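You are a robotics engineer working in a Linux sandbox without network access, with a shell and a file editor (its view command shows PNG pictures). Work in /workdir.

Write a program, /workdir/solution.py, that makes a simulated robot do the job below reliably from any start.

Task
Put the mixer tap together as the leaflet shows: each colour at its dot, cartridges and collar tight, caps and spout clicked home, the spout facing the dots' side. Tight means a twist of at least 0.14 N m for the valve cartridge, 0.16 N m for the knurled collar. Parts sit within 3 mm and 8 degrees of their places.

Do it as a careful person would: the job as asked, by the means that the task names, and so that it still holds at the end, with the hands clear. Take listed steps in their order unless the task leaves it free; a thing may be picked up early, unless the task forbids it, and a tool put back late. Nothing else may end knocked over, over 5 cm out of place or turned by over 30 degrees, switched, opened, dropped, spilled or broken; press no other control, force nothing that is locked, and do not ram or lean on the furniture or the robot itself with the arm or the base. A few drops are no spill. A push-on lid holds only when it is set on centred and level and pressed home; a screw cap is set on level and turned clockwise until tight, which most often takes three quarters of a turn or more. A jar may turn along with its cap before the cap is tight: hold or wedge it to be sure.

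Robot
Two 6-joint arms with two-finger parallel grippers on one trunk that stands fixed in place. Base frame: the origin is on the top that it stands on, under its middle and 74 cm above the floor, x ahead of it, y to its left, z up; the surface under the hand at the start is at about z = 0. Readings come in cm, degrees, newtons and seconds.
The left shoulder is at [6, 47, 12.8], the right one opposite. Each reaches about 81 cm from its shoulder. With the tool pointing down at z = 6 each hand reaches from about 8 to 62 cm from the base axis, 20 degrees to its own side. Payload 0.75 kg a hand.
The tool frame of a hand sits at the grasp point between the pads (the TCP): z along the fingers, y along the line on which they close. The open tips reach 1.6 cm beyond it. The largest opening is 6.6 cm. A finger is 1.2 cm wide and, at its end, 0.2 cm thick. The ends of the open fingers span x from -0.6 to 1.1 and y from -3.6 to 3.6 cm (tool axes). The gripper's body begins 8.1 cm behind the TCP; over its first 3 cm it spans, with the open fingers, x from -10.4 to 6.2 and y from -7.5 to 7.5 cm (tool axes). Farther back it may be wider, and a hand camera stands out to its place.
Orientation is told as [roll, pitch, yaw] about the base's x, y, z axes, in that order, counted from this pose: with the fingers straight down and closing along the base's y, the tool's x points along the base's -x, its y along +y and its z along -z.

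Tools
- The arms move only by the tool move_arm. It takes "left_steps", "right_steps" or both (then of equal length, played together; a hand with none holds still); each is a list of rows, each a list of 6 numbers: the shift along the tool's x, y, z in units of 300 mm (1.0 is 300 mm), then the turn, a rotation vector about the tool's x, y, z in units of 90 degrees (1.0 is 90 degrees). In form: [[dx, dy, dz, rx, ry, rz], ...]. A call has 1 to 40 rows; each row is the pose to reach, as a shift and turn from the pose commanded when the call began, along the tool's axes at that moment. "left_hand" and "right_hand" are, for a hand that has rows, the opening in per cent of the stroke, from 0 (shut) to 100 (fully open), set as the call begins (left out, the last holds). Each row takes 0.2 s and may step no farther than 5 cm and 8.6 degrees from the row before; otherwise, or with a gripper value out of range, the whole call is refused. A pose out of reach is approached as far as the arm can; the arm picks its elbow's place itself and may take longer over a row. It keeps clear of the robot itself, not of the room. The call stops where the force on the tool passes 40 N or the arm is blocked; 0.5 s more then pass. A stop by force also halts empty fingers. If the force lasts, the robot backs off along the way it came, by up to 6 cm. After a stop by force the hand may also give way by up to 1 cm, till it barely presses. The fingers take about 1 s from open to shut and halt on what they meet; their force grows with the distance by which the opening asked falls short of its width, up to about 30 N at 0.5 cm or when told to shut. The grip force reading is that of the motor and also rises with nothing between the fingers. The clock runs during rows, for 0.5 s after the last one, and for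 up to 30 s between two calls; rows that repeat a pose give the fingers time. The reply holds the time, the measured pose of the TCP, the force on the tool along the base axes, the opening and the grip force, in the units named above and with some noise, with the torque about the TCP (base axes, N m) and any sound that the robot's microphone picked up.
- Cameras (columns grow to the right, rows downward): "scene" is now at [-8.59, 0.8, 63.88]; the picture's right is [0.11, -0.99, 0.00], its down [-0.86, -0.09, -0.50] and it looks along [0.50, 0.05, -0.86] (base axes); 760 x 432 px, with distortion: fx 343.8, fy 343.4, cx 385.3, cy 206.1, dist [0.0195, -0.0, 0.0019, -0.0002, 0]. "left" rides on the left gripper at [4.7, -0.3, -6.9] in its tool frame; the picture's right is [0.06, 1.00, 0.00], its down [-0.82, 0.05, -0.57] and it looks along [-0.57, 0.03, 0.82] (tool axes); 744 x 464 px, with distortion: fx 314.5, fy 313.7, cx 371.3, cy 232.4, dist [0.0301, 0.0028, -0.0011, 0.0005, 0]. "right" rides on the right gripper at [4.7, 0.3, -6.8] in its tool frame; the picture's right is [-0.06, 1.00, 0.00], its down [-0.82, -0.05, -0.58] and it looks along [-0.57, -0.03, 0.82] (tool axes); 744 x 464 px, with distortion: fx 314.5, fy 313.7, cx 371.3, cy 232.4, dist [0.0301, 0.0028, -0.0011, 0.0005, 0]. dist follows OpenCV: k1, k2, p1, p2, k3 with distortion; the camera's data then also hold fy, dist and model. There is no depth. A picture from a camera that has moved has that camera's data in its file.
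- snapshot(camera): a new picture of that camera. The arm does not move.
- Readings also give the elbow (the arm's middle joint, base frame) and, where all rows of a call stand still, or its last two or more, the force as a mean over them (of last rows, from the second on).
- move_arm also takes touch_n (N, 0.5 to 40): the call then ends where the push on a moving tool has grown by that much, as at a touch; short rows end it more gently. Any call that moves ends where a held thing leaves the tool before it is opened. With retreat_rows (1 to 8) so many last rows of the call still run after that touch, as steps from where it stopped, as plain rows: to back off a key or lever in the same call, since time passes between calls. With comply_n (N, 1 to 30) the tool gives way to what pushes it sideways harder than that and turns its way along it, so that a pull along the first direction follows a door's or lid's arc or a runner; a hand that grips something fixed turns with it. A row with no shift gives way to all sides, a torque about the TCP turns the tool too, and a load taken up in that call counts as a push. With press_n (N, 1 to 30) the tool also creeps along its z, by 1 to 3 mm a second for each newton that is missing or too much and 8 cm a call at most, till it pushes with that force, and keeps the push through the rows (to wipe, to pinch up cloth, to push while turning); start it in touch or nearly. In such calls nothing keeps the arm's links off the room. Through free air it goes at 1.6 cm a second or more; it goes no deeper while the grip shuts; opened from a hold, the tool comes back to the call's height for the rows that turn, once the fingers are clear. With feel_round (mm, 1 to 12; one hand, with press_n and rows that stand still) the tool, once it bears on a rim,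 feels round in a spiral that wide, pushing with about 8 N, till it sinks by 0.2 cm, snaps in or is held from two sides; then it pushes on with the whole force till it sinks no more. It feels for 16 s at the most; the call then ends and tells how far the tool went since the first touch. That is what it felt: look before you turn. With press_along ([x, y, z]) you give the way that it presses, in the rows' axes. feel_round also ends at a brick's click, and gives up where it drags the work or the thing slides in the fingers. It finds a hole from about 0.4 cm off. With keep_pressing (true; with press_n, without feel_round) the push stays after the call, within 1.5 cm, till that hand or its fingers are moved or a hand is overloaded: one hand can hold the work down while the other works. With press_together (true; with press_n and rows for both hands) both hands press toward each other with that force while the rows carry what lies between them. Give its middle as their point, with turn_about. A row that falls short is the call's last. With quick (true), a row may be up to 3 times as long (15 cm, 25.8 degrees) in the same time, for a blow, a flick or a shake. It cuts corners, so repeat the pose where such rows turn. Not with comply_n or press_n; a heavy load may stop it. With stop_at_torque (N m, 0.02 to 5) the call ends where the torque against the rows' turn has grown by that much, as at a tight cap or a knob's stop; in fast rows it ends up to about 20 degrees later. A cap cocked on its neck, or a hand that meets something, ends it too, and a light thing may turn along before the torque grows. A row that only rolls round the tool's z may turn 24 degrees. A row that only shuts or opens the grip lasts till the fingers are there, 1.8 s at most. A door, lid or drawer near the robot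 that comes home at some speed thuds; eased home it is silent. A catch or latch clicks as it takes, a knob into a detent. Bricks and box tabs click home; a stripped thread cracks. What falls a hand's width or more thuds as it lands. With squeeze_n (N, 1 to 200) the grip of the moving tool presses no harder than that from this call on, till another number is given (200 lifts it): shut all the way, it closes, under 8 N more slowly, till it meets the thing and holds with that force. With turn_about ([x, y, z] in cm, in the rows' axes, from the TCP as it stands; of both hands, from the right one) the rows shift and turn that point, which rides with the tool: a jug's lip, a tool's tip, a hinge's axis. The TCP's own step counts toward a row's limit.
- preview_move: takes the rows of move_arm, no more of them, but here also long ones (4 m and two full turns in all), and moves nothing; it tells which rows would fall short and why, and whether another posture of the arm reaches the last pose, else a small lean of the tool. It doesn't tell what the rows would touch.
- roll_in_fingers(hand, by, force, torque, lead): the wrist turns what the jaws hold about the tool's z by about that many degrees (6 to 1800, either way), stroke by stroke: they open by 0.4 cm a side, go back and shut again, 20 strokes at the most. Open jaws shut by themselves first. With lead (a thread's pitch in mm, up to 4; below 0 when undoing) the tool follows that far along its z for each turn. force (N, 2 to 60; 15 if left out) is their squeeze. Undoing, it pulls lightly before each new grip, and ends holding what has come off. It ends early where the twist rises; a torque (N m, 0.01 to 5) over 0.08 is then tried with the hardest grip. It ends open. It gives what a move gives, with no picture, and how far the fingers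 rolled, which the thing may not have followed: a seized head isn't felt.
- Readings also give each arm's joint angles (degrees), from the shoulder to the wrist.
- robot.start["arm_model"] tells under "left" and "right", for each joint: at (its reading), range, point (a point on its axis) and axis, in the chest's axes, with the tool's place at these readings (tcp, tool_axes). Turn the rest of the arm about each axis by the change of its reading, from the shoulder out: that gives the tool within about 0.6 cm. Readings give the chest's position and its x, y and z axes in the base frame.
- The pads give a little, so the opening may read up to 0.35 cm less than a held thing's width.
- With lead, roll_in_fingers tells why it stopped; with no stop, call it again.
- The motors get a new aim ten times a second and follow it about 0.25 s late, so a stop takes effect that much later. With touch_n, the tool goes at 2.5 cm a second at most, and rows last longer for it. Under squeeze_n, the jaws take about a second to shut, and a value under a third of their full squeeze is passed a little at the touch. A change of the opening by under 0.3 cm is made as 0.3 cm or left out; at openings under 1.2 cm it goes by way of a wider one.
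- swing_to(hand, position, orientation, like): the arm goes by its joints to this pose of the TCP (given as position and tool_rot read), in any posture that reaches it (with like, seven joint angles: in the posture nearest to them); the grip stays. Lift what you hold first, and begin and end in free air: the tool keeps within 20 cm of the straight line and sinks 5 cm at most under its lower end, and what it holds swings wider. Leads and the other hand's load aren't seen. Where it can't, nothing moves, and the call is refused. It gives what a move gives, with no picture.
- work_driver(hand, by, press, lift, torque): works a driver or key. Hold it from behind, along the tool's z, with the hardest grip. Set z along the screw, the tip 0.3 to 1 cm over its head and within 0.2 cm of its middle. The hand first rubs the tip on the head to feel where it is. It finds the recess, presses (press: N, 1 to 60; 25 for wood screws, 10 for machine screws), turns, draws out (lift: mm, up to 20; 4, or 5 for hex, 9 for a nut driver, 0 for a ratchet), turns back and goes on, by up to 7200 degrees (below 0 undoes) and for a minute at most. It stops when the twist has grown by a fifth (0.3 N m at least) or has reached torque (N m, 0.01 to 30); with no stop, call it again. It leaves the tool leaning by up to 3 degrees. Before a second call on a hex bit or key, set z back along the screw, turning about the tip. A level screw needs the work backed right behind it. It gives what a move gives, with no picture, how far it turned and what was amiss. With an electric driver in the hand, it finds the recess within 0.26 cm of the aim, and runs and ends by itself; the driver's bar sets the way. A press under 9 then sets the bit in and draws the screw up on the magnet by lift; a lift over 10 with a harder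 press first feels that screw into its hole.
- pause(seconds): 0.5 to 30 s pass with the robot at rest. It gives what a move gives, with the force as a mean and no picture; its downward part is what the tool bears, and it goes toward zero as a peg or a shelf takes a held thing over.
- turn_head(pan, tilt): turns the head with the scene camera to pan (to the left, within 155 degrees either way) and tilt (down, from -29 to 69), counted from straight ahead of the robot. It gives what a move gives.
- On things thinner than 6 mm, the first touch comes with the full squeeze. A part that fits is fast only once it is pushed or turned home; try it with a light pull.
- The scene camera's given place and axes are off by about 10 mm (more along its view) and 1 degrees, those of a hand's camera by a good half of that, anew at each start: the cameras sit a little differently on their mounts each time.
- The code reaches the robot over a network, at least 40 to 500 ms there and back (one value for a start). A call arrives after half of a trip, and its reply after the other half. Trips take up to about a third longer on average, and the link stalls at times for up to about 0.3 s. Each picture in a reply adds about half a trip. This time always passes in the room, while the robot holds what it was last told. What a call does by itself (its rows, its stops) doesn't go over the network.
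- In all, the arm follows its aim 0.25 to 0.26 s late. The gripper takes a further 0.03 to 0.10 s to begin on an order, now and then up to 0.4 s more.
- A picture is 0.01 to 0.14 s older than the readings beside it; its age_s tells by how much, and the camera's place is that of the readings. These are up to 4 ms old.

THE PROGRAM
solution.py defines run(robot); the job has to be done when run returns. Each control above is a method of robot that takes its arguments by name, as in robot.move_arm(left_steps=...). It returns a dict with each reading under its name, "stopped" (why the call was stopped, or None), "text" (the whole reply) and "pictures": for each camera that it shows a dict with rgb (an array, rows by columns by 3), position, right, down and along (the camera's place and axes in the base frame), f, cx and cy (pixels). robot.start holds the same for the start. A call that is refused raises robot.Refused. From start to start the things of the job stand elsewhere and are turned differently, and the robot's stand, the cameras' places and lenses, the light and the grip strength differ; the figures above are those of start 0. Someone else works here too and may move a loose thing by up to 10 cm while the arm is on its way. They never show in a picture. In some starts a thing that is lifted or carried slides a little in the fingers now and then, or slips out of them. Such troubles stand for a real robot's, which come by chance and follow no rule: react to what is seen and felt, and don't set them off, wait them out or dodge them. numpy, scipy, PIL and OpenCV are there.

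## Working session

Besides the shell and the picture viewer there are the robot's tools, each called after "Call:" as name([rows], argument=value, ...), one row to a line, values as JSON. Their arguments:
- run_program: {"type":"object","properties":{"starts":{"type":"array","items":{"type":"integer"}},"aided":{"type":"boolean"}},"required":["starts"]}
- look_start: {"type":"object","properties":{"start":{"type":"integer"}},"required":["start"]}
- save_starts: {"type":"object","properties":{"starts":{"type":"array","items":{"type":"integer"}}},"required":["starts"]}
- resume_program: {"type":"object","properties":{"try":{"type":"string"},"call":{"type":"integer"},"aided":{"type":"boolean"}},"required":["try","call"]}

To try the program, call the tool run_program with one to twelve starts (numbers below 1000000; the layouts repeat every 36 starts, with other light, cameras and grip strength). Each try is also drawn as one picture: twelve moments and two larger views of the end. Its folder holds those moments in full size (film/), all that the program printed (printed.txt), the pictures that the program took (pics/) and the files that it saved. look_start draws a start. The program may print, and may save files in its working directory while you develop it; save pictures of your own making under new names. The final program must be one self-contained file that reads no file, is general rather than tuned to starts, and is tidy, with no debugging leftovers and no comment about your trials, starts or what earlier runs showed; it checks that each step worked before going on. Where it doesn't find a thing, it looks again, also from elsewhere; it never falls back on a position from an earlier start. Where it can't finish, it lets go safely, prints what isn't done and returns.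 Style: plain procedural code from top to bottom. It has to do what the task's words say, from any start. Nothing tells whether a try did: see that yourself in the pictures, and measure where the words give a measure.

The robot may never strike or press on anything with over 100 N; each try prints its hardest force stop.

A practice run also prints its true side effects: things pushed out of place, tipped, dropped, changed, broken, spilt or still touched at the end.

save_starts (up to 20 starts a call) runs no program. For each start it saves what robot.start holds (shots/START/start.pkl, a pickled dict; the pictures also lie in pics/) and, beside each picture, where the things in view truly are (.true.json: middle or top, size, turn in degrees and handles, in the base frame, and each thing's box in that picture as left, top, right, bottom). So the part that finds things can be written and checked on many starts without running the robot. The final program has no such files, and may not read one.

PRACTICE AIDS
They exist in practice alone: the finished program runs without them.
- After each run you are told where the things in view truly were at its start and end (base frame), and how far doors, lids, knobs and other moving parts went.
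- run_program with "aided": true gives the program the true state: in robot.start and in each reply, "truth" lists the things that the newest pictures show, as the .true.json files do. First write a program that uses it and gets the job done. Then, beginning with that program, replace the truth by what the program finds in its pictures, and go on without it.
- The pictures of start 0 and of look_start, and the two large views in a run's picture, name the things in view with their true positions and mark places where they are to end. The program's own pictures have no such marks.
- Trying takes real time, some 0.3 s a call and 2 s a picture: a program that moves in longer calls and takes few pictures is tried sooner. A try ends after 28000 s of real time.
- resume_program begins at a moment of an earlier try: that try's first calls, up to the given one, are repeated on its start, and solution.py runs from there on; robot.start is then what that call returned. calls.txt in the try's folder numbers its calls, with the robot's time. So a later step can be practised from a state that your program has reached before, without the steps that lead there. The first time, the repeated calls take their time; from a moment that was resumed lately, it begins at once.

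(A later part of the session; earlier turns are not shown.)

```bash
cd /workdir && cat src/f_job.py | sed -n 1,420p
```

```text
# ---------------------------------------------------------------- the job

PARKED = (24, 8, 22, 0, 0)
LOOKOUTS = [PARKED, (33, 20, 20, -30, 15), (44, 15, 23, 0, -5), (42, 40, 22, 10, -10), (44, 60, 21, -10, 0),
            (38, 68, 20, -40, -10), (38, 55, 20, -100, -10), (32, 30, 20, -120, 0), (30, 45, 21, -50, 25),
            (28, 40, 20, 50, -25), (36, 64, 20, 65, 10), (27, 62, 20, 150, 0), (36, 10, 20, 150, -10)]
WAYPOINTS = [(40, 55, 17, 0, 0), (36, 25, 19, 0, 0)]
WORKING_HEADING, HOVER, LIFT, ENTRY, RELAY_COST = 45, 5.0, 3.0, 1.4, 4.0

# For each part: the fingertips' height over its foot, its width there and the squeeze; then the heights of its foot
# as it passes each rim of what it goes onto, as it is let go, and at home.
PARTS = {name: dict(zip(('tip', 'width', 'squeeze', 'rims', 'release', 'home'), values)) for name, values in {
    'seat seal': (0.42, 1.8, 5, [6.4], 5.98, 4.4),
    'red cartridge': (1.35, 2.7, 20, [6.4], 5.75, 5.7), 'blue cartridge': (1.35, 2.7, 20, [6.4], 5.75, 5.7),
    'base ring': (0.27, 4.6, 10, [11.0, 7.6, 6.4], 4.6, 4.4), 'shroud': (2.0, 4.0, 26, [11.0, 8.0, 6.4], 5.4, 5.2),
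    'handle': (0.9, 2.2, 26, [11.0], 8.75, 8.6),
    'red cap': (0.3, 1.8, 28, [11.0], 10.45, 10.4), 'blue cap': (0.3, 1.8, 28, [11.0], 10.45, 10.4),
    'strainer': (0.4, 2.5, 24, [7.4], 7.0, 4.4), 'bush': (0.65, 2.5, 26, [7.4], 6.8, 5.2),
    'spout seal': (0.45, 2.5, 2.5, [7.4], 7.1, 6.6), 'collar': (0.6, 4.4, 15, [7.4], 6.75, 6.7),
    'spout': (0, 1.8, 30, [7.8], 5.6, 5.4)}.items()}
# For the parts that sink into a bore: the opening, and the fingertips' height over the foot, to feel that they are down.
SUNKEN = {'seat seal': (0, 0.85), 'strainer': (0, 1.8), 'bush': (1.4, 1.85), 'spout seal': (1.85, 0.8)}
DROOP = frame(p=2.6 * UP) @ frame(turn(1, 5)) @ frame(p=-2.6 * UP)  # how the loose spout leans in the collar
SLIPS = np.stack(np.meshgrid(np.arange(-10, 11), [0], np.arange(-10, 11), indexing='ij'), -1)[:, 0] / 10
PECKS = 0.075 * np.sqrt(np.arange(22))[:, None] * turn(2, 137.5 * np.arange(22))[..., 0]  # a spiral of places to try
LEAFLET = [('seat seal', 'red'), ('seat seal', 'blue'), ('red cartridge', 'red'), ('blue cartridge', 'blue'),
           ('base ring', 'red'), ('base ring', 'blue'), ('shroud', 'red'), ('shroud', 'blue'),
           ('handle', 'red'), ('handle', 'blue'), ('red cap', 'red'), ('blue cap', 'blue'),
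           ('strainer', 'middle'), ('bush', 'middle'), ('spout seal', 'middle'), ('collar', 'middle'), ('spout', 'middle')]


def begin(robot):
    for hand in SIDE:
        mount = np.linalg.inv(read_tool(hand, robot.start)) @ stated_pose(robot.start['pictures'][hand])
        ARM[hand] = {'base': np.eye(4), 'offset': np.zeros(6), 'tips': frame(p=[0.38, 0, 1.72]),
                     'stated mount': mount, 'mount': mount, 'load': None}
        take_readings(hand, robot.start)
        ARM[hand]['command'] = ARM[hand]['q']
        anchor(robot, hand)
        follow(robot, hand, sweep(ARM[hand]['q'], aloft(hand, *PARKED)))


def tour(hand):
    """Joint angles from which a hand's camera sees the whole table: the lookouts, and halfway to each."""
    corners = np.array([aloft(hand, *lookout) for lookout in LOOKOUTS + [PARKED]])
    return np.stack([(corners[:-1] + corners[1:]) / 2, corners[1:]], 1).reshape(-1, 6)


def survey(robot):
    """Find the tap and its parts in pictures by both hands; if something is missing, again from twice as many places."""
    for step in (2, 1):
        views = []
        for hand in SIDE:
            for q in tour(hand)[step - 1::step]:
                follow(robot, hand, sweep(ARM[hand]['q'], q))
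                views.append(look(robot, hand))
        WORLD.clear()
        with suppress(ValueError, IndexError):  # too few features to work with
            calibrate(views)
            find_tap(views)
        if 'tap' in WORLD:
            find_rack(views)
            WORLD['things'] = find_things(views, [name for name, _ in LEAFLET], open_table(), [0.75, 0.45])
            note('survey', len(WORLD['things']), [(t['name'], '%.2f' % t['score']) for t in WORLD['things'][-4:]], DEBUG['tap'][0], DEBUG['rack'])  # DEBUG
            if len(WORLD['things']) == len(LEAFLET):
                break


def travel(robot, hand, goal, anyhow=False):
    """Go through free air to the joint angles, with the other arm parked."""
    for other in SIDE:
        if other != hand and np.abs(ARM[other]['q'] - aloft(other, *PARKED)).max() > 3:
            go(robot, other, aloft(other, *PARKED), anyhow=True)
    return go(robot, hand, goal, anyhow)


def go(robot, hand, goal, anyhow=False):
    """Take the best way to the joint angles if it is free, or anyhow. Returns whether the hand got there."""
    arm, load = ARM[hand], ARM[hand]['load']
    anchor(robot, hand)
    points = carry(load['held'], filling(SHAPES[load['name']], 0.8)) if load else np.zeros((0, 3))
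    corners, free = route(hand, goal, arm['width'], obstacles(load), points)
    note('  route', hand, len(corners), 'lack %.1f gap %.1f' % DEBUG['lack'], np.array([tips(hand, q)[2, 3] for q in corners]))  # DEBUG
    if not free and not anyhow:
        return False
    for corner in corners:
        if np.abs(corner - arm['q']).max() > 0.8 and not follow(robot, hand, sweep(arm['q'], corner)):
            return False
    return True


def measure_seats(robot):
    """Where each arm finds each boss that it can work on: by a look from close by, turned as it will work there,
    and by a touch on its rim."""
    WORLD['seats'] = {}
    for hand in SIDE:
        for boss, y in sorted(WORLD['bosses'].items(), key=lambda item: SIDE[hand] * item[1]):
            shape, seat = SHAPES[boss + ' boss'], WORLD['tap'] @ frame(p=[0, y, 0])
            rim = tip_frame(shape[0]['T'][:3, 3] + shape[0]['height'] * UP, SIDE[hand] * WORKING_HEADING)
            if not np.isfinite(strain(hand, shifted(seat @ rim, np.outer([0, 2.2, 4.5], UP))).max()):
                continue
            jaws(robot, hand, 4.6)
            travel(robot, hand, joints_for(hand, backed(seat @ rim, 2.2)))
            view = look(robot, hand)
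            log('seat', view, boss=boss)  # DEBUG
            seat, score = fit(shape, seat, [view], sliding(1.2), 0.12)
            note('seat', hand, boss, (seat - WORLD['tap'] @ frame(p=[0, y, 0]))[:3, 3], '%.2f' % score)  # DEBUG
            if score > 0.15:
                jaws(robot, hand, 2 * shape[0]['hole'] + 0.2)
                settle(robot, hand, backed(seat @ rim, 0.7), 0.1)
                height = feel_height(robot, hand, seat @ rim)
                WORLD['seats'][hand, boss] = fit(shape, shifted(seat, height * UP), [view], sliding(0.4), 0.1, rounds=4)[0]
                slide(robot, hand, backed(tips(hand), 3))


def line_of_sight(view, thing):
    sight = middle_of(thing['name'], thing['pose']) - view['T'][:3, 3]
    return sight / length(sight)


def locate(thing, view, reach):
    """Measure a thing from close by. Returns whether it is still there, and lies much as it did."""
    name, upright, handled = thing['name'], abs(thing['pose'][2, 2]) > 0.7, 'held' in thing
    turns = 8 * reach * (name in ('handle', 'spout') or not upright)
    spans = np.array(sliding(reach, turns), float)
    if name == 'spout':
        spans[:2, :3] = thing['pose'][:3, :2].T * [[0.3 * reach], [reach]] * [1, 1, 0]
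    pose, rating = rated(name, *fit(SHAPES[name], thing['pose'], [view], spans, 0.12, rounds=3))
    note('  locate', (pose - thing['pose'])[:3, 3], '%.2f' % rating)  # DEBUG
    log('locate', view, name=name, pose=pose)  # DEBUG
    telling = name != 'spout' and pose[2, 3] < 4 and (name not in SMALL or line_of_sight(view, thing)[2] < -0.55)
    if telling and rating < (1.3 if thing.get('sought') else 0.9):
        other, better = recognise(name, middle_of(name, pose) * [1, 1, 0], [view], 2, handled)
        if better > max(1.2 * rating, 0.5 if handled and name in SMALL else 0.75):
            note('  lies otherwise', (other - thing['pose'])[:3, 3], 'up %.1f' % other[2, 2], '%.2f' % better)  # DEBUG
            thing.update(pose=other, lost=False)
            return False
    thing['lost'] = rating < (0.3 if thing.get('sought') else 0.5)
    if not thing['lost']:
        thing['pose'] = pose
    return not thing['lost']


def likeness_in_hand(robot, hand):
    """How well a new picture shows the load at each shift along the pads."""
    load, view = ARM[hand]['load'], look(robot, hand)
    squash = np.diag([1, (ARM[hand]['width'] + 0.1) / PARTS['spout seal']['width'] if load['name'] == 'spout seal' else 1, 1, 1])
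    scores = likeness(SHAPES[load['name']], tips(hand) @ shifted(squash @ load['gripped'], SLIPS.reshape(-1, 3)), [view], (), 0.15)
    log('held', view, name=load['name'], pose=tips(hand) @ load['gripped'])  # DEBUG
    return np.maximum(scores / max(scores.max(), 0.25) - 0.3, 0).reshape(SLIPS.shape[:2])


def check_load(robot, hand):
    """Measure how far the load has slid in the fingers, by how it looks now and how it looked when it was gripped."""
    load = ARM[hand]['load']
    match = cv2.filter2D(likeness_in_hand(robot, hand), -1, load['first look'], borderType=cv2.BORDER_CONSTANT)
    slip = SLIPS.reshape(-1, 3)[((match + 0.3) * np.exp(-np.abs(SLIPS) @ [0.3, 0, 0.1])).argmax()]
    note('  in hand', slip, '%.2f' % (match.max() / (1e-9 + (load['first look'] ** 2).sum())), 'w', ARM[hand]['width'], truth_of(robot, hand, load, False))  # DEBUG
    load['held'] = shifted(load['gripped'], slip)


def sight_spigot(robot, hand, seat):
    """Measure with the other hand's camera how the held spout's spigot hangs over the collar. Returns whether both are seen."""
    load, watcher, views = ARM[hand]['load'], next(other for other in SIDE if other != hand), []
    resting, collar = load['pose'], shifted(seat, (PARTS['collar']['home'] - 0.5) * UP)
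    load['pose'] = tips(hand) @ load['held']
    jaws(robot, watcher, FULL_OPENING)
    for q in viewpoints(watcher, seat[:3, 3] + 8.6 * UP):
        if go(robot, watcher, q):
            views.append(look(robot, watcher))
    pose, load['pose'] = load['pose'], resting
    if not views:
        return False
    hanging = moved(SHAPES['spigot'], frame(p=-arch(75)))
    top = fit(hanging, pose @ frame(p=arch(75)), views, np.diag([0, 0, 1.6, 10, 10, 0])[2:5], 0.2, rounds=1)[0]
    spigot, score = fit(SHAPES['spigot'], top @ frame(p=-arch(75)), views, np.diag([0.3, 0.3, 0.3, 2.4, 2.4, 0])[:5], 0.15, rounds=4)
    seen, also = fit(SHAPES['collar'], collar, views, sliding(0.8) + [[0, 0, 0.4, 0, 0, 0]], 0.12, moved(SHAPES['spigot'], spigot), 4)
    note('  spigot', (spigot - pose)[:3, 3], 'tilt', np.degrees(spigot[:2, 2]), '%.2f' % score, 'collar', (seen - collar)[:3, 3], '%.2f' % also, 'w', ARM[hand]['width'])  # DEBUG
    for view in views:  # DEBUG
        log('watch', view, name='spigot', pose=spigot)  # DEBUG
        log('watch', view, name='collar', pose=seen)  # DEBUG
    load['held'] = np.linalg.inv(tips(hand)) @ shifted(spigot, (collar - seen)[:3, 3])
    return min(score, also) > 0.12


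def ranged(thing, views):
    """The pose of a thing to go for. Seen at a flat angle, a slight error in the table's height makes a large one in the
    range, so for the smallest parts that is then taken from two views."""
    name, pose, sight = thing['name'], thing['pose'], line_of_sight(views[-1], thing)
    if len(views) < 2 or sight[2] < -0.62 or name not in SMALL:
        return pose
    across = np.cross(sight, UP) / length(sight[:2])
    spans = np.c_[[1.4 * sight, 0.12 * across, 0.12 * np.cross(sight, across)], np.zeros((3, 3))]
    note('  ranged', (fit(SHAPES[name], pose, views, spans, 0.12)[0] - pose)[:3, 3])  # DEBUG
    return fit(SHAPES[name], pose, views, spans, 0.12)[0]


def close_on(robot, hand, thing):
    """Come in to a thing, measuring it on the way, and shut the fingers. Returns whether they hold it."""
    grip, views = ARM[hand]['grip'], []
    for reach, back in ((1.5, 2.2), (0.4, 0.7)):
        views.append(look(robot, hand))
        if not locate(thing, views[-1], reach):
            return False
        pose = ranged(thing, views)
        if not settle(robot, hand, backed(pose @ grip['T'], back), 0.1 * back + 0.03):
            return False
    if abs(lower(robot, hand, pose @ grip['T'])) > 0.22:
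        return False
    note('  at', (np.linalg.inv(pose @ grip['T']) @ tips(hand))[:3, 3])  # DEBUG
    jaws(robot, hand, 0, PARTS[thing['name']]['squeeze'])
    note('  shut', ARM[hand]['width'], (np.linalg.inv(pose @ grip['T']) @ tips(hand))[:3, 3], 'elbow %.0f' % ARM[hand]['q'][2])  # DEBUG
    if not -0.5 - 0.9 * (thing['name'] == 'spout seal') < ARM[hand]['width'] - grip['width'] < 0.3:
        return False
    held = np.linalg.inv(tips(hand)) @ pose
    held[1, 3] -= (held @ grip['T'])[1, 3]
    thing.update(held=held, gripped=held, width=ARM[hand]['width'], tried=[], sought=False)
    ARM[hand]['load'] = thing
    thing['first look'] = likeness_in_hand(robot, hand)
    return True


def held_squarely(hand):
    """Whether the fingers have shut at the right depth, and the load looks as if it sat where it should between them."""
    arm, load = ARM[hand], ARM[hand]['load']
    sight = arm['tips'][:3, 3] - arm['mount'][:3, 3] + middle_of(load['name'], load['held'])
    near = (length(np.cross(SLIPS, sight)) < 0.2 * length(sight)) & (length(SLIPS) < 0.6)
    note('  square %.2f %.2f' % ((load['held'] @ arm['grip']['T'])[2, 3], load['first look'][near].max()))  # DEBUG
    return abs((load['held'] @ arm['grip']['T'])[2, 3]) < 0.22 and load['first look'][near].max() > 0.5


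def grasp(robot, thing, move):
    """Go to a thing and take hold of it, afresh if it doesn't sit squarely. Returns whether it is held."""
    hand, grip = move['hand'], move['grip']
    thing['pose'], ARM[hand]['grip'] = thing['pose'] @ move['turn'], grip
    jaws(robot, hand, grip['opening'])
    if not travel(robot, hand, joints_for(hand, backed(thing['pose'] @ grip['T'], HOVER))):
        return False
    for attempts_left in (2, 1, 0):
        if not close_on(robot, hand, thing):
            return False
        if not attempts_left or thing['name'] == 'spout' or grip['rank'] == 2 or held_squarely(hand):
            return True
        note('  REGRIP')  # DEBUG
        let_go(robot, hand, HOVER)
        jaws(robot, hand, grip['opening'])


def let_go(robot, hand, back):
    """Open the fingers a little and draw back along them."""
    ARM[hand]['load'], grip = None, ARM[hand]['grip']
    relax(robot, hand)
    jaws(robot, hand, max(ARM[hand]['width'] + 0.6, min(grip['width'] + 0.9, grip['opening'])))
    slide(robot, hand, backed(tips(hand), back))


def set_down(robot, hand, place):
    """Put the load down at that place, or, if there is no way there, back where it came from."""
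    arm, load = ARM[hand], ARM[hand]['load']
    for place, anyhow in ((place, False), (load['pose'], True)):
        above = joints_for(hand, shifted(place, LIFT * UP) @ np.linalg.inv(load['held']))
        if arm['load'] and travel(robot, hand, above, anyhow):
            check_load(robot, hand)
            goal = place @ np.linalg.inv(load['held'])
            if settle(robot, hand, shifted(goal, (0.7 + 2.3 * (load['name'] == 'spout')) * UP), 0.12):
                lower(robot, hand, goal)
            break
    if arm['load']:
        load['pose'] = place
    let_go(robot, hand, HOVER)


def press_home(robot, hand):
    """Push straight down, step by step, till it clicks."""
    arm, start, drift = ARM[hand], tips(hand), np.zeros(3)
    for depth in np.arange(0.5, 4.2, 0.4):
        if clicked() or arm['force'][2] > 30:
            break
        q = joints_for(hand, shifted(start, -depth * UP - drift))
        drive(robot, hand, [q + leads(hand, q)[0]] * 2)
        drift += (tips(hand) - start)[:3, 3] * [0.7, 0.7, 0]
        note('  press', '%.1f' % depth, (tips(hand) - start)[:3, 3], arm['force'], arm['torque'])  # DEBUG
    relax(robot, hand)


def work_down(robot, hand, seat):
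    """Lower the load onto a boss, feeling for the way past each rim. Returns whether it got down to where it is let go."""
    load = ARM[hand]['load']
    part = PARTS[load['name']]

    def at(height, offset=0):
        return shifted(seat, height * UP + offset) @ np.linalg.inv(load['held'])
    seat = inject(seat, load)  # DEBUG
    for rim in part['rims']:
        for attempt, offset in enumerate(PECKS):
            if attempt or rim == part['rims'][0]:
                if not slide(robot, hand, at(rim + 1.2)):
                    return False
                if load['name'] != 'spout':
                    check_load(robot, hand)
                elif not sight_spigot(robot, hand, seat):
                    return False
            release = part['release'] + max(part['tip'] - (at(0) - seat)[2, 3], 0)  # the fingertips go no lower than planned
            depth = max(rim - 0.55, release)
            if depth > rim - 0.15 or not settle(robot, hand, at(rim + 0.3, offset), 0.05):
                return False
            above = (tips(hand) - at(rim + 0.3, offset))[:3, 3]  # DEBUG
            if load['name'] not in ('spout', 'spout seal', 'seat seal'):
                wriggle(robot, hand, at(depth, offset), 0.13)
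            short = lower(robot, hand, at(depth, offset))
            if not ARM[hand]['load']:
                return False
            note('  down %.2f' % depth, offset[:2], above, (tips(hand) - at(depth, offset))[:3, 3], ARM[hand]['force'], *DEBUG['shorts'])  # DEBUG
            if short < 0.2 + 0.01 * attempt:
                break
        else:
            return False
        seat = shifted(seat, (tips(hand) - at(depth))[:3, 3] * [1, 1, 0])
    if depth > release and lower(robot, hand, at(release)) > 1 and load['name'] == 'spout':  # let go so high, it would topple
        return False
    note('  down', (tips(hand) - at(release))[:3, 3], ARM[hand]['force'], *DEBUG['shorts'])  # DEBUG
    if ARM[hand]['load'] and load['name'] != 'spout':  # DEBUG
        log('last', look(robot, hand), name=load['name'], pose=tips(hand) @ load['held'])  # DEBUG
        note('  last', truth_of(robot, hand, load, False))  # DEBUG
    return ARM[hand]['load'] is load


def insert(robot, hand, boss, angle):
    """Bring the load down onto its boss, or lift it off again if it won't go. Returns whether it left the fingers there."""
    load = ARM[hand]['load']
    part, seat = PARTS[load['name']], WORLD['seats'].get((hand, boss), WORLD['tap']) @ yawed(angle)
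    entry = shifted(seat, (part['rims'][0] + ENTRY) * UP) @ np.linalg.inv(load['held'])
    down = travel(robot, hand, joints_for(hand, entry)) and work_down(robot, hand, seat)
    there = length((tips(hand) - entry)[:2, 3]) < 2.5
    if there and not down and ARM[hand]['load']:
        slide(robot, hand, shifted(tips(hand), max((entry - tips(hand))[2, 3], 0) * UP))
    if not down and (ARM[hand]['load'] or not there):
        return False
    let_go(robot, hand, max((entry - tips(hand))[2, 3], 3))
    load.update(pose=shifted(seat, part['home'] * UP), lost=False, fell=not down)
    log('placed', look(robot, hand), name=load['name'], pose=load['pose'], boss=boss)  # DEBUG
    note('  placed', truth_of(robot, hand, load, False))  # DEBUG
    return True


def over(hand, thing, height):
    """The fingertips' frame, pointing straight down, at a height over the foot of a thing."""
    return tip_frame(thing['pose'][:3, 3] + height * UP, heading_of(tips(hand)) + 180)


def tamp(robot, hand, thing):
    """Push a part down in its bore with the fingertips, and stir it if it resists. Returns whether it is down."""
    opening, height = SUNKEN[thing['name']]
    top, short = over(hand, thing, height), 0
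    jaws(robot, hand, opening, 10)
    for radius in (0, 0.3, 0.45):
        settle(robot, hand, backed(top, short + 0.3 if radius else 2.4), 0.06)
        if radius:
            wriggle(robot, hand, backed(top, max(short - 0.8, 0)), radius)
        short = min(lower(robot, hand, top), 2.4)
        note('  tamp', (tips(hand) - top)[:3, 3], ARM[hand]['force'], ARM[hand]['width'], *DEBUG['shorts'])  # DEBUG
        if short < 0.4:
            break
    else:
        thing['pose'] = shifted(thing['pose'], (height + short - SHAPES[thing['name']][0]['height']) * UP)
    slide(robot, hand, backed(top, 4.2))
    jaws(robot, hand, 3.5)
    return short < 0.4


def in_place(robot, hand, thing, boss):
    """Whether pictures from two sides show a thing at home. If not, note that it is caught higher up, askew or gone."""
    name, views = thing['name'], [look(robot, hand)]
    slide(robot, hand, tips(hand) @ yawed(-80 * SIDE[hand]))
    views.append(look(robot, hand))
    others = [s for other in WORLD['things'] if other.get('fitted') for s in moved(SHAPES[other['name']], other['pose'])]
    others += moved(SHAPES[boss + ' boss'], WORLD['seats'][hand, boss])
    turns = 45 * (name == 'handle')
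    seen, home = fit(SHAPES[name], thing['pose'], views, sliding(0.3, turns) + [[0, 0, 0.3, 0, 0, 0]], 0.15, others)
    pose, caught = fit(SHAPES[name], shifted(thing['pose'], 2.5 * UP), views, sliding(0.6, turns) + [[0, 0, 1.7, 0, 0, 0]], 0.2, others, 2)
    note('  in place %.2f caught %.2f' % (home, caught), (pose - thing['pose'])[:3, 3], truth_of(robot, hand, thing, False))  # DEBUG
    for view in views:  # DEBUG
        log('in place', view, name=name, pose=thing['pose'], boss=boss, others=others)  # DEBUG
    unclear = home < 0.4 * TYPICAL_LIKENESS[name]
    if name == 'shroud':  # it hides the cartridge's coloured ring
        ring = thing['pose'][:3, 3] + 3 * UP + 0.9 * turn(2, np.arange(0, 360, 20))[None, :, :, 0]
        unclear |= plan_view(views, ring)[..., LABEL[boss]].mean() > 0.3
    if (unclear or thing['fell']) and search(robot, thing, gone=False):
        return False
    if name in SUNKEN:
        return True
    if caught > max(1.1 * home, (0.6 if unclear or thing['fell'] else 0.9) * TYPICAL_LIKENESS[name]):
        thing['pose'] = pose
        return False
    if unclear:
        thing['lost'] = True
        return False
    askew = wrap(heading_of(seen) - heading_of(thing['pose']), 90)
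    note('  askew %.1f' % askew)  # DEBUG
    thing['pose'] = thing['pose'] @ yawed(askew)
    return abs(askew) < 6


def click_cap(robot, hand, cap):
    """Press a cap home with the tips of the shut fingers. Returns whether it has clicked."""
    if not clicked():
        top = over(hand, cap, 1.2)
        jaws(robot, hand, 0, 10)
        if settle(robot, hand, backed(top, 0.5), 0.08) and slide(robot, hand, top, 0.3):
            press_home(robot, hand)
        slide(robot, hand, backed(top, 2.5))
    log('pressed', look(robot, hand), name=cap['name'], pose=cap['pose'])  # DEBUG
    note('  placed', truth_of(robot, hand, cap, False))  # DEBUG
    return clicked()


def tighten(robot, hand, thing, boss):
    """Screw a thing down by quarter turns of the wrist, till the twist has shown in two grips that it is tight."""
```

```bash
cd /workdir && cat src/f_job.py | sed -n 420,605p
```

```text
    """Screw a thing down by quarter turns of the wrist, till the twist has shown in two grips that it is tight."""
    arm, seat, part = ARM[hand], WORLD['seats'][hand, boss], PARTS[thing['name']]
    heading = heading_of(seat) + SIDE[hand] * 90 + 45
    hold = tip_frame(seat[:3, 3] + 6.9 * UP, heading) @ frame(p=arm['tips'][:3, 3] * [1, 1, 0])
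    roll, turned, tight = np.eye(6)[5] * SIDE[hand], 0, 0
    jaws(robot, hand, part['width'] + 0.9)
    travel(robot, hand, joints_for(hand, backed(hold, 3.5)))
    settle(robot, hand, backed(hold, 2), 0.1)
    twists = []  # DEBUG
    while turned < 2000 and tight < 2:
        settle(robot, hand, hold, 0.15)
        jaws(robot, hand, 0, 19 if thing['name'] == 'collar' else 25)
        twists.append('w%.2f z%.2f' % (arm['width'], tips(hand)[2, 3] - hold[2, 3]))  # DEBUG
        if arm['width'] < 0.7 * part['width']:
            jaws(robot, hand, part['width'] + 0.8)
            break
        start, step, twist = arm['command'], 90 if turned < 900 else 18, 0
        for angle in range(step, 91, step):
            drive(robot, hand, [start + angle * roll] * 2)
            turned, before, twist = turned + step, twist, arm['torque'][2]
            twists.append('%.2f' % twist)  # DEBUG
            if twist >= 0.25 or before >= 0.18:  # a twist that stays just short of the mark means that the fingers slip
                tight += 1 if twist >= 0.25 else 0.5
                break
        drive(robot, hand, [arm['command'] - 15 * max(twist - 0.05, 0) * roll])
        jaws(robot, hand, part['width'] + 0.8)
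        drive(robot, hand, [start])
    slide(robot, hand, backed(tips(hand), 4.5))
    thing['pose'] = shifted(thing['pose'], -0.5 * (tight >= 2) * UP)
    note('  screwed', turned, ' '.join(twists))  # DEBUG
    log('screwed', look(robot, hand), name=thing['name'], pose=thing['pose'], boss=boss)  # DEBUG
    note('  placed', truth_of(robot, hand, thing, False))  # DEBUG
    return tight >= 2 and turned > 500


def finish_spout(robot, spout):
    """Turn the spout toward the dots, in as many grips as that takes, and then click it home."""
    def askew():
        return wrap(heading_of(WORLD['tap']) + 180 - heading_of(spout['pose']))
    spout['pose'] = spout['pose'] @ DROOP
    for _ in range(8):
        move = plan_swivel(spout, askew())
        if move is None:
            break
        hand, last, home = move['hand'], move['angle'] == askew(), False
        note('swivel', hand, '%.0f of %.0f' % (move['angle'], askew()), 'cost %.1f' % move['cost'], describe(spout['pose'] @ move['grip']['T']))  # DEBUG
        if grasp(robot, spout, move):
            ARM[hand]['load'], angle, start = None, askew() if last else move['angle'], tips(hand)
            path = joints_for(hand, swivelled(hand, np.linspace(0, angle, int(abs(angle) / 2.5) + 2)) @ start)
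            follow(robot, hand, path[:1 + np.cumprod(in_range(path[1:], -1)).sum()])
            note('  turned %.1f of %.1f' % (wrap(heading_of(tips(hand)) - heading_of(start)), angle), (tips(hand) - swivelled(hand, angle) @ start)[:3, 3], ARM[hand]['force'])  # DEBUG
            spout['pose'] = swivelled(hand, heading_of(tips(hand)) - heading_of(start)) @ spout['pose']
            if last and abs(angle) < 5:
                settle(robot, hand, spout['pose'] @ np.linalg.inv(DROOP) @ np.linalg.inv(spout['pose']) @ tips(hand), 0.1)
                spy(robot, hand, 'straight', spout)  # DEBUG
                press_home(robot, hand)
                home = clicked()
                spout['pose'] = spout['pose'] @ np.linalg.inv(DROOP) if home else spout['pose']
        elif spout['lost']:
            break
        let_go(robot, hand, HOVER)
        found = locate(spout, look(robot, hand), 0.8)
        spy(robot, hand, 'released', spout)  # DEBUG
        note('  placed', truth_of(robot, hand, spout, False), 'askew %.1f' % askew())  # DEBUG
        if home:
            return found and clicked() and abs(askew()) < 7
    return False


def search(robot, thing, gone=True):
    """Look for a thing round its last place, and farther off if it fell. If it is known to be gone from there, a poorer
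    likeness will do where no other thing accounts for it."""
    name, others = thing['name'], [other for other in WORLD['things'] if other is not thing]
    spot, known, views, masked = thing['pose'][:3, 3] * [1, 1, 0], obstacles(thing).data, [], []

    def off_sight(choice):
        camera = flange(choice[0], choice[1]) @ ARM[choice[0]]['mount']
        sight = spot - camera[:3, 3]
        return length(sight) * (3 - 2 * sight @ camera[:3, 2] / length(sight))
    choices = sorted([(hand, q) for hand in SIDE for q in tour(hand)], key=off_sight)
    stages = [(choices[:6], 14, 0.6), (choices[6:14], 25, 0.52), (choices[14::2], 200, 0.45)]
    for group, radius, standard in stages if gone or thing['fell'] else stages[:1]:
        for hand, q in sorted(group, key=lambda choice: (choice[0], choice[1][5])):
            travel(robot, hand, q)
            if ARM[hand]['width'] < FULL_OPENING - 0.3:
                jaws(robot, hand, FULL_OPENING)
            views.append(look(robot, hand))
            masked.append(views[-1] if name == 'spout' else without_edges_of(known, views[-1]))
            log('search', views[-1], name=name, pose=thing['pose'])  # DEBUG
        area = open_table() & (length(TABLE - spot) < radius)
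        found = (name in SMALL and find_on_ledges(views, name, others)
                 or find_things(views, [name], area, [0.85], others)
                 or find_things(masked, [name], area, [0.75, standard if gone else 0.75], others))
        if found:
            note('  found again', (found[0]['pose'] - thing['pose'])[:3, 3], 'up %.1f' % found[0]['pose'][2, 2], '%.2f' % found[0]['score'], len(views))  # DEBUG
            thing.update(pose=found[0]['pose'], lost=False, sought=True)
            return True
    return False


def secure(robot, hand, thing, boss):
    """Finish the fitting of a thing that has been let go on its boss. Returns whether it then sits as it should."""
    name = thing['name']
    if name == 'spout':
        return finish_spout(robot, thing)
    if 'cap' in name:
        return click_cap(robot, hand, thing)
    if 'cartridge' in name or name == 'collar':
        return tighten(robot, hand, thing, boss)
    return (name not in SUNKEN or tamp(robot, hand, thing)) and in_place(robot, hand, thing, boss)


def install(robot, name, boss):
    """Fetch a part, by way of other places on the table if need be, and fit it. Returns whether that worked."""
    loose = [thing for thing in WORLD['things'] if thing['name'] == name and not thing.get('fitted')]
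    if not loose:
        loose = [{'name': name, 'pose': WORLD['tap'], 'lost': True}]
        WORLD['things'] += loose
    thing = max(loose, key=lambda thing: (np.linalg.inv(WORLD['tap']) @ thing['pose'])[1, 3] * WORLD['bosses'][boss])
    SOUNDS.clear()
    for _ in range(6 if name == 'spout' else 14):
        if thing.get('lost') and not search(robot, thing):
            return False
        move = plan(thing, boss)
        if move is None and thing.get('sought'):
            return False
        if move is None:
            thing['lost'] = True
            continue
        hand = move['hand']
        note(name, boss, hand, thing['pose'][:2, 3], 'cost %.1f' % move['cost'], describe(thing['pose'] @ move['turn'] @ move['grip']['T']), 'w', move['grip']['width'], '' if move['place'] is None else ('relay', move['place'][:3, 3]))  # DEBUG
        tried = thing.get('tried', []) + [(hand, thing['pose'] @ move['turn'] @ move['grip']['T'])]
        if not grasp(robot, thing, move):
            note('  FAILED', tips(hand)[:3, 3], truth_of(robot, hand, thing))  # DEBUG
            if not thing.get('lost'):
                thing['tried'] = tried
                let_go(robot, hand, 3)
            continue
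        spy(robot, hand, 'gripped')  # DEBUG
        if name == 'spout':  # it is heavy: till it has been measured, reckon that it hangs lower
            thing['held'] = thing['held'] @ frame(p=-UP)
        lifted = slide(robot, hand, shifted(tips(hand), (LIFT + 1.7 * (name == 'spout')) * UP))
        spy(robot, hand, 'lifted')  # DEBUG
        if lifted and move['place'] is None and insert(robot, hand, boss, move['angle']):
            thing['fitted'] = secure(robot, hand, thing, boss)
            if thing['fitted'] or name == 'spout':
                return thing['fitted']
        if ARM[hand]['load']:
            set_down(robot, hand, thing['pose'] if move['place'] is None else move['place'])
            thing['tried'] = tried
    return False


def withdraw(robot):
    """Put back whatever a hand still holds, and take both hands clear of the work."""
    for hand in SIDE:
        if ARM[hand]['load']:
            set_down(robot, hand, ARM[hand]['load']['pose'])
    for hand in SIDE:
        go(robot, hand, aloft(hand, *PARKED), anyhow=True)


def run(robot):
    steps = list(LEAFLET)
    try:
        begin(robot)
        survey(robot)
        if 'things' in WORLD:
            furnish()
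            measure_seats(robot)
            checkpoint(robot, 0)  # DEBUG
            if 'work' in globals(): return work(robot, 0)  # DEBUG
            while steps and install(robot, *steps[0]):
                steps.pop(0)
                checkpoint(robot, len(LEAFLET) - len(steps))  # DEBUG
            if steps: checkpoint(robot, 99)  # DEBUG
        else:
            print('The tap body was not found.')
    except Exception as error:
        print('The work was broken off:', error)
        import traceback; traceback.print_exc()  # DEBUG
    if 'fixtures' in WORLD:
        with suppress(robot.Refused):
            withdraw(robot)
    if steps:
        print('Not done:', '; '.join(f'{name} at the {boss} boss' for name, boss in steps))
```

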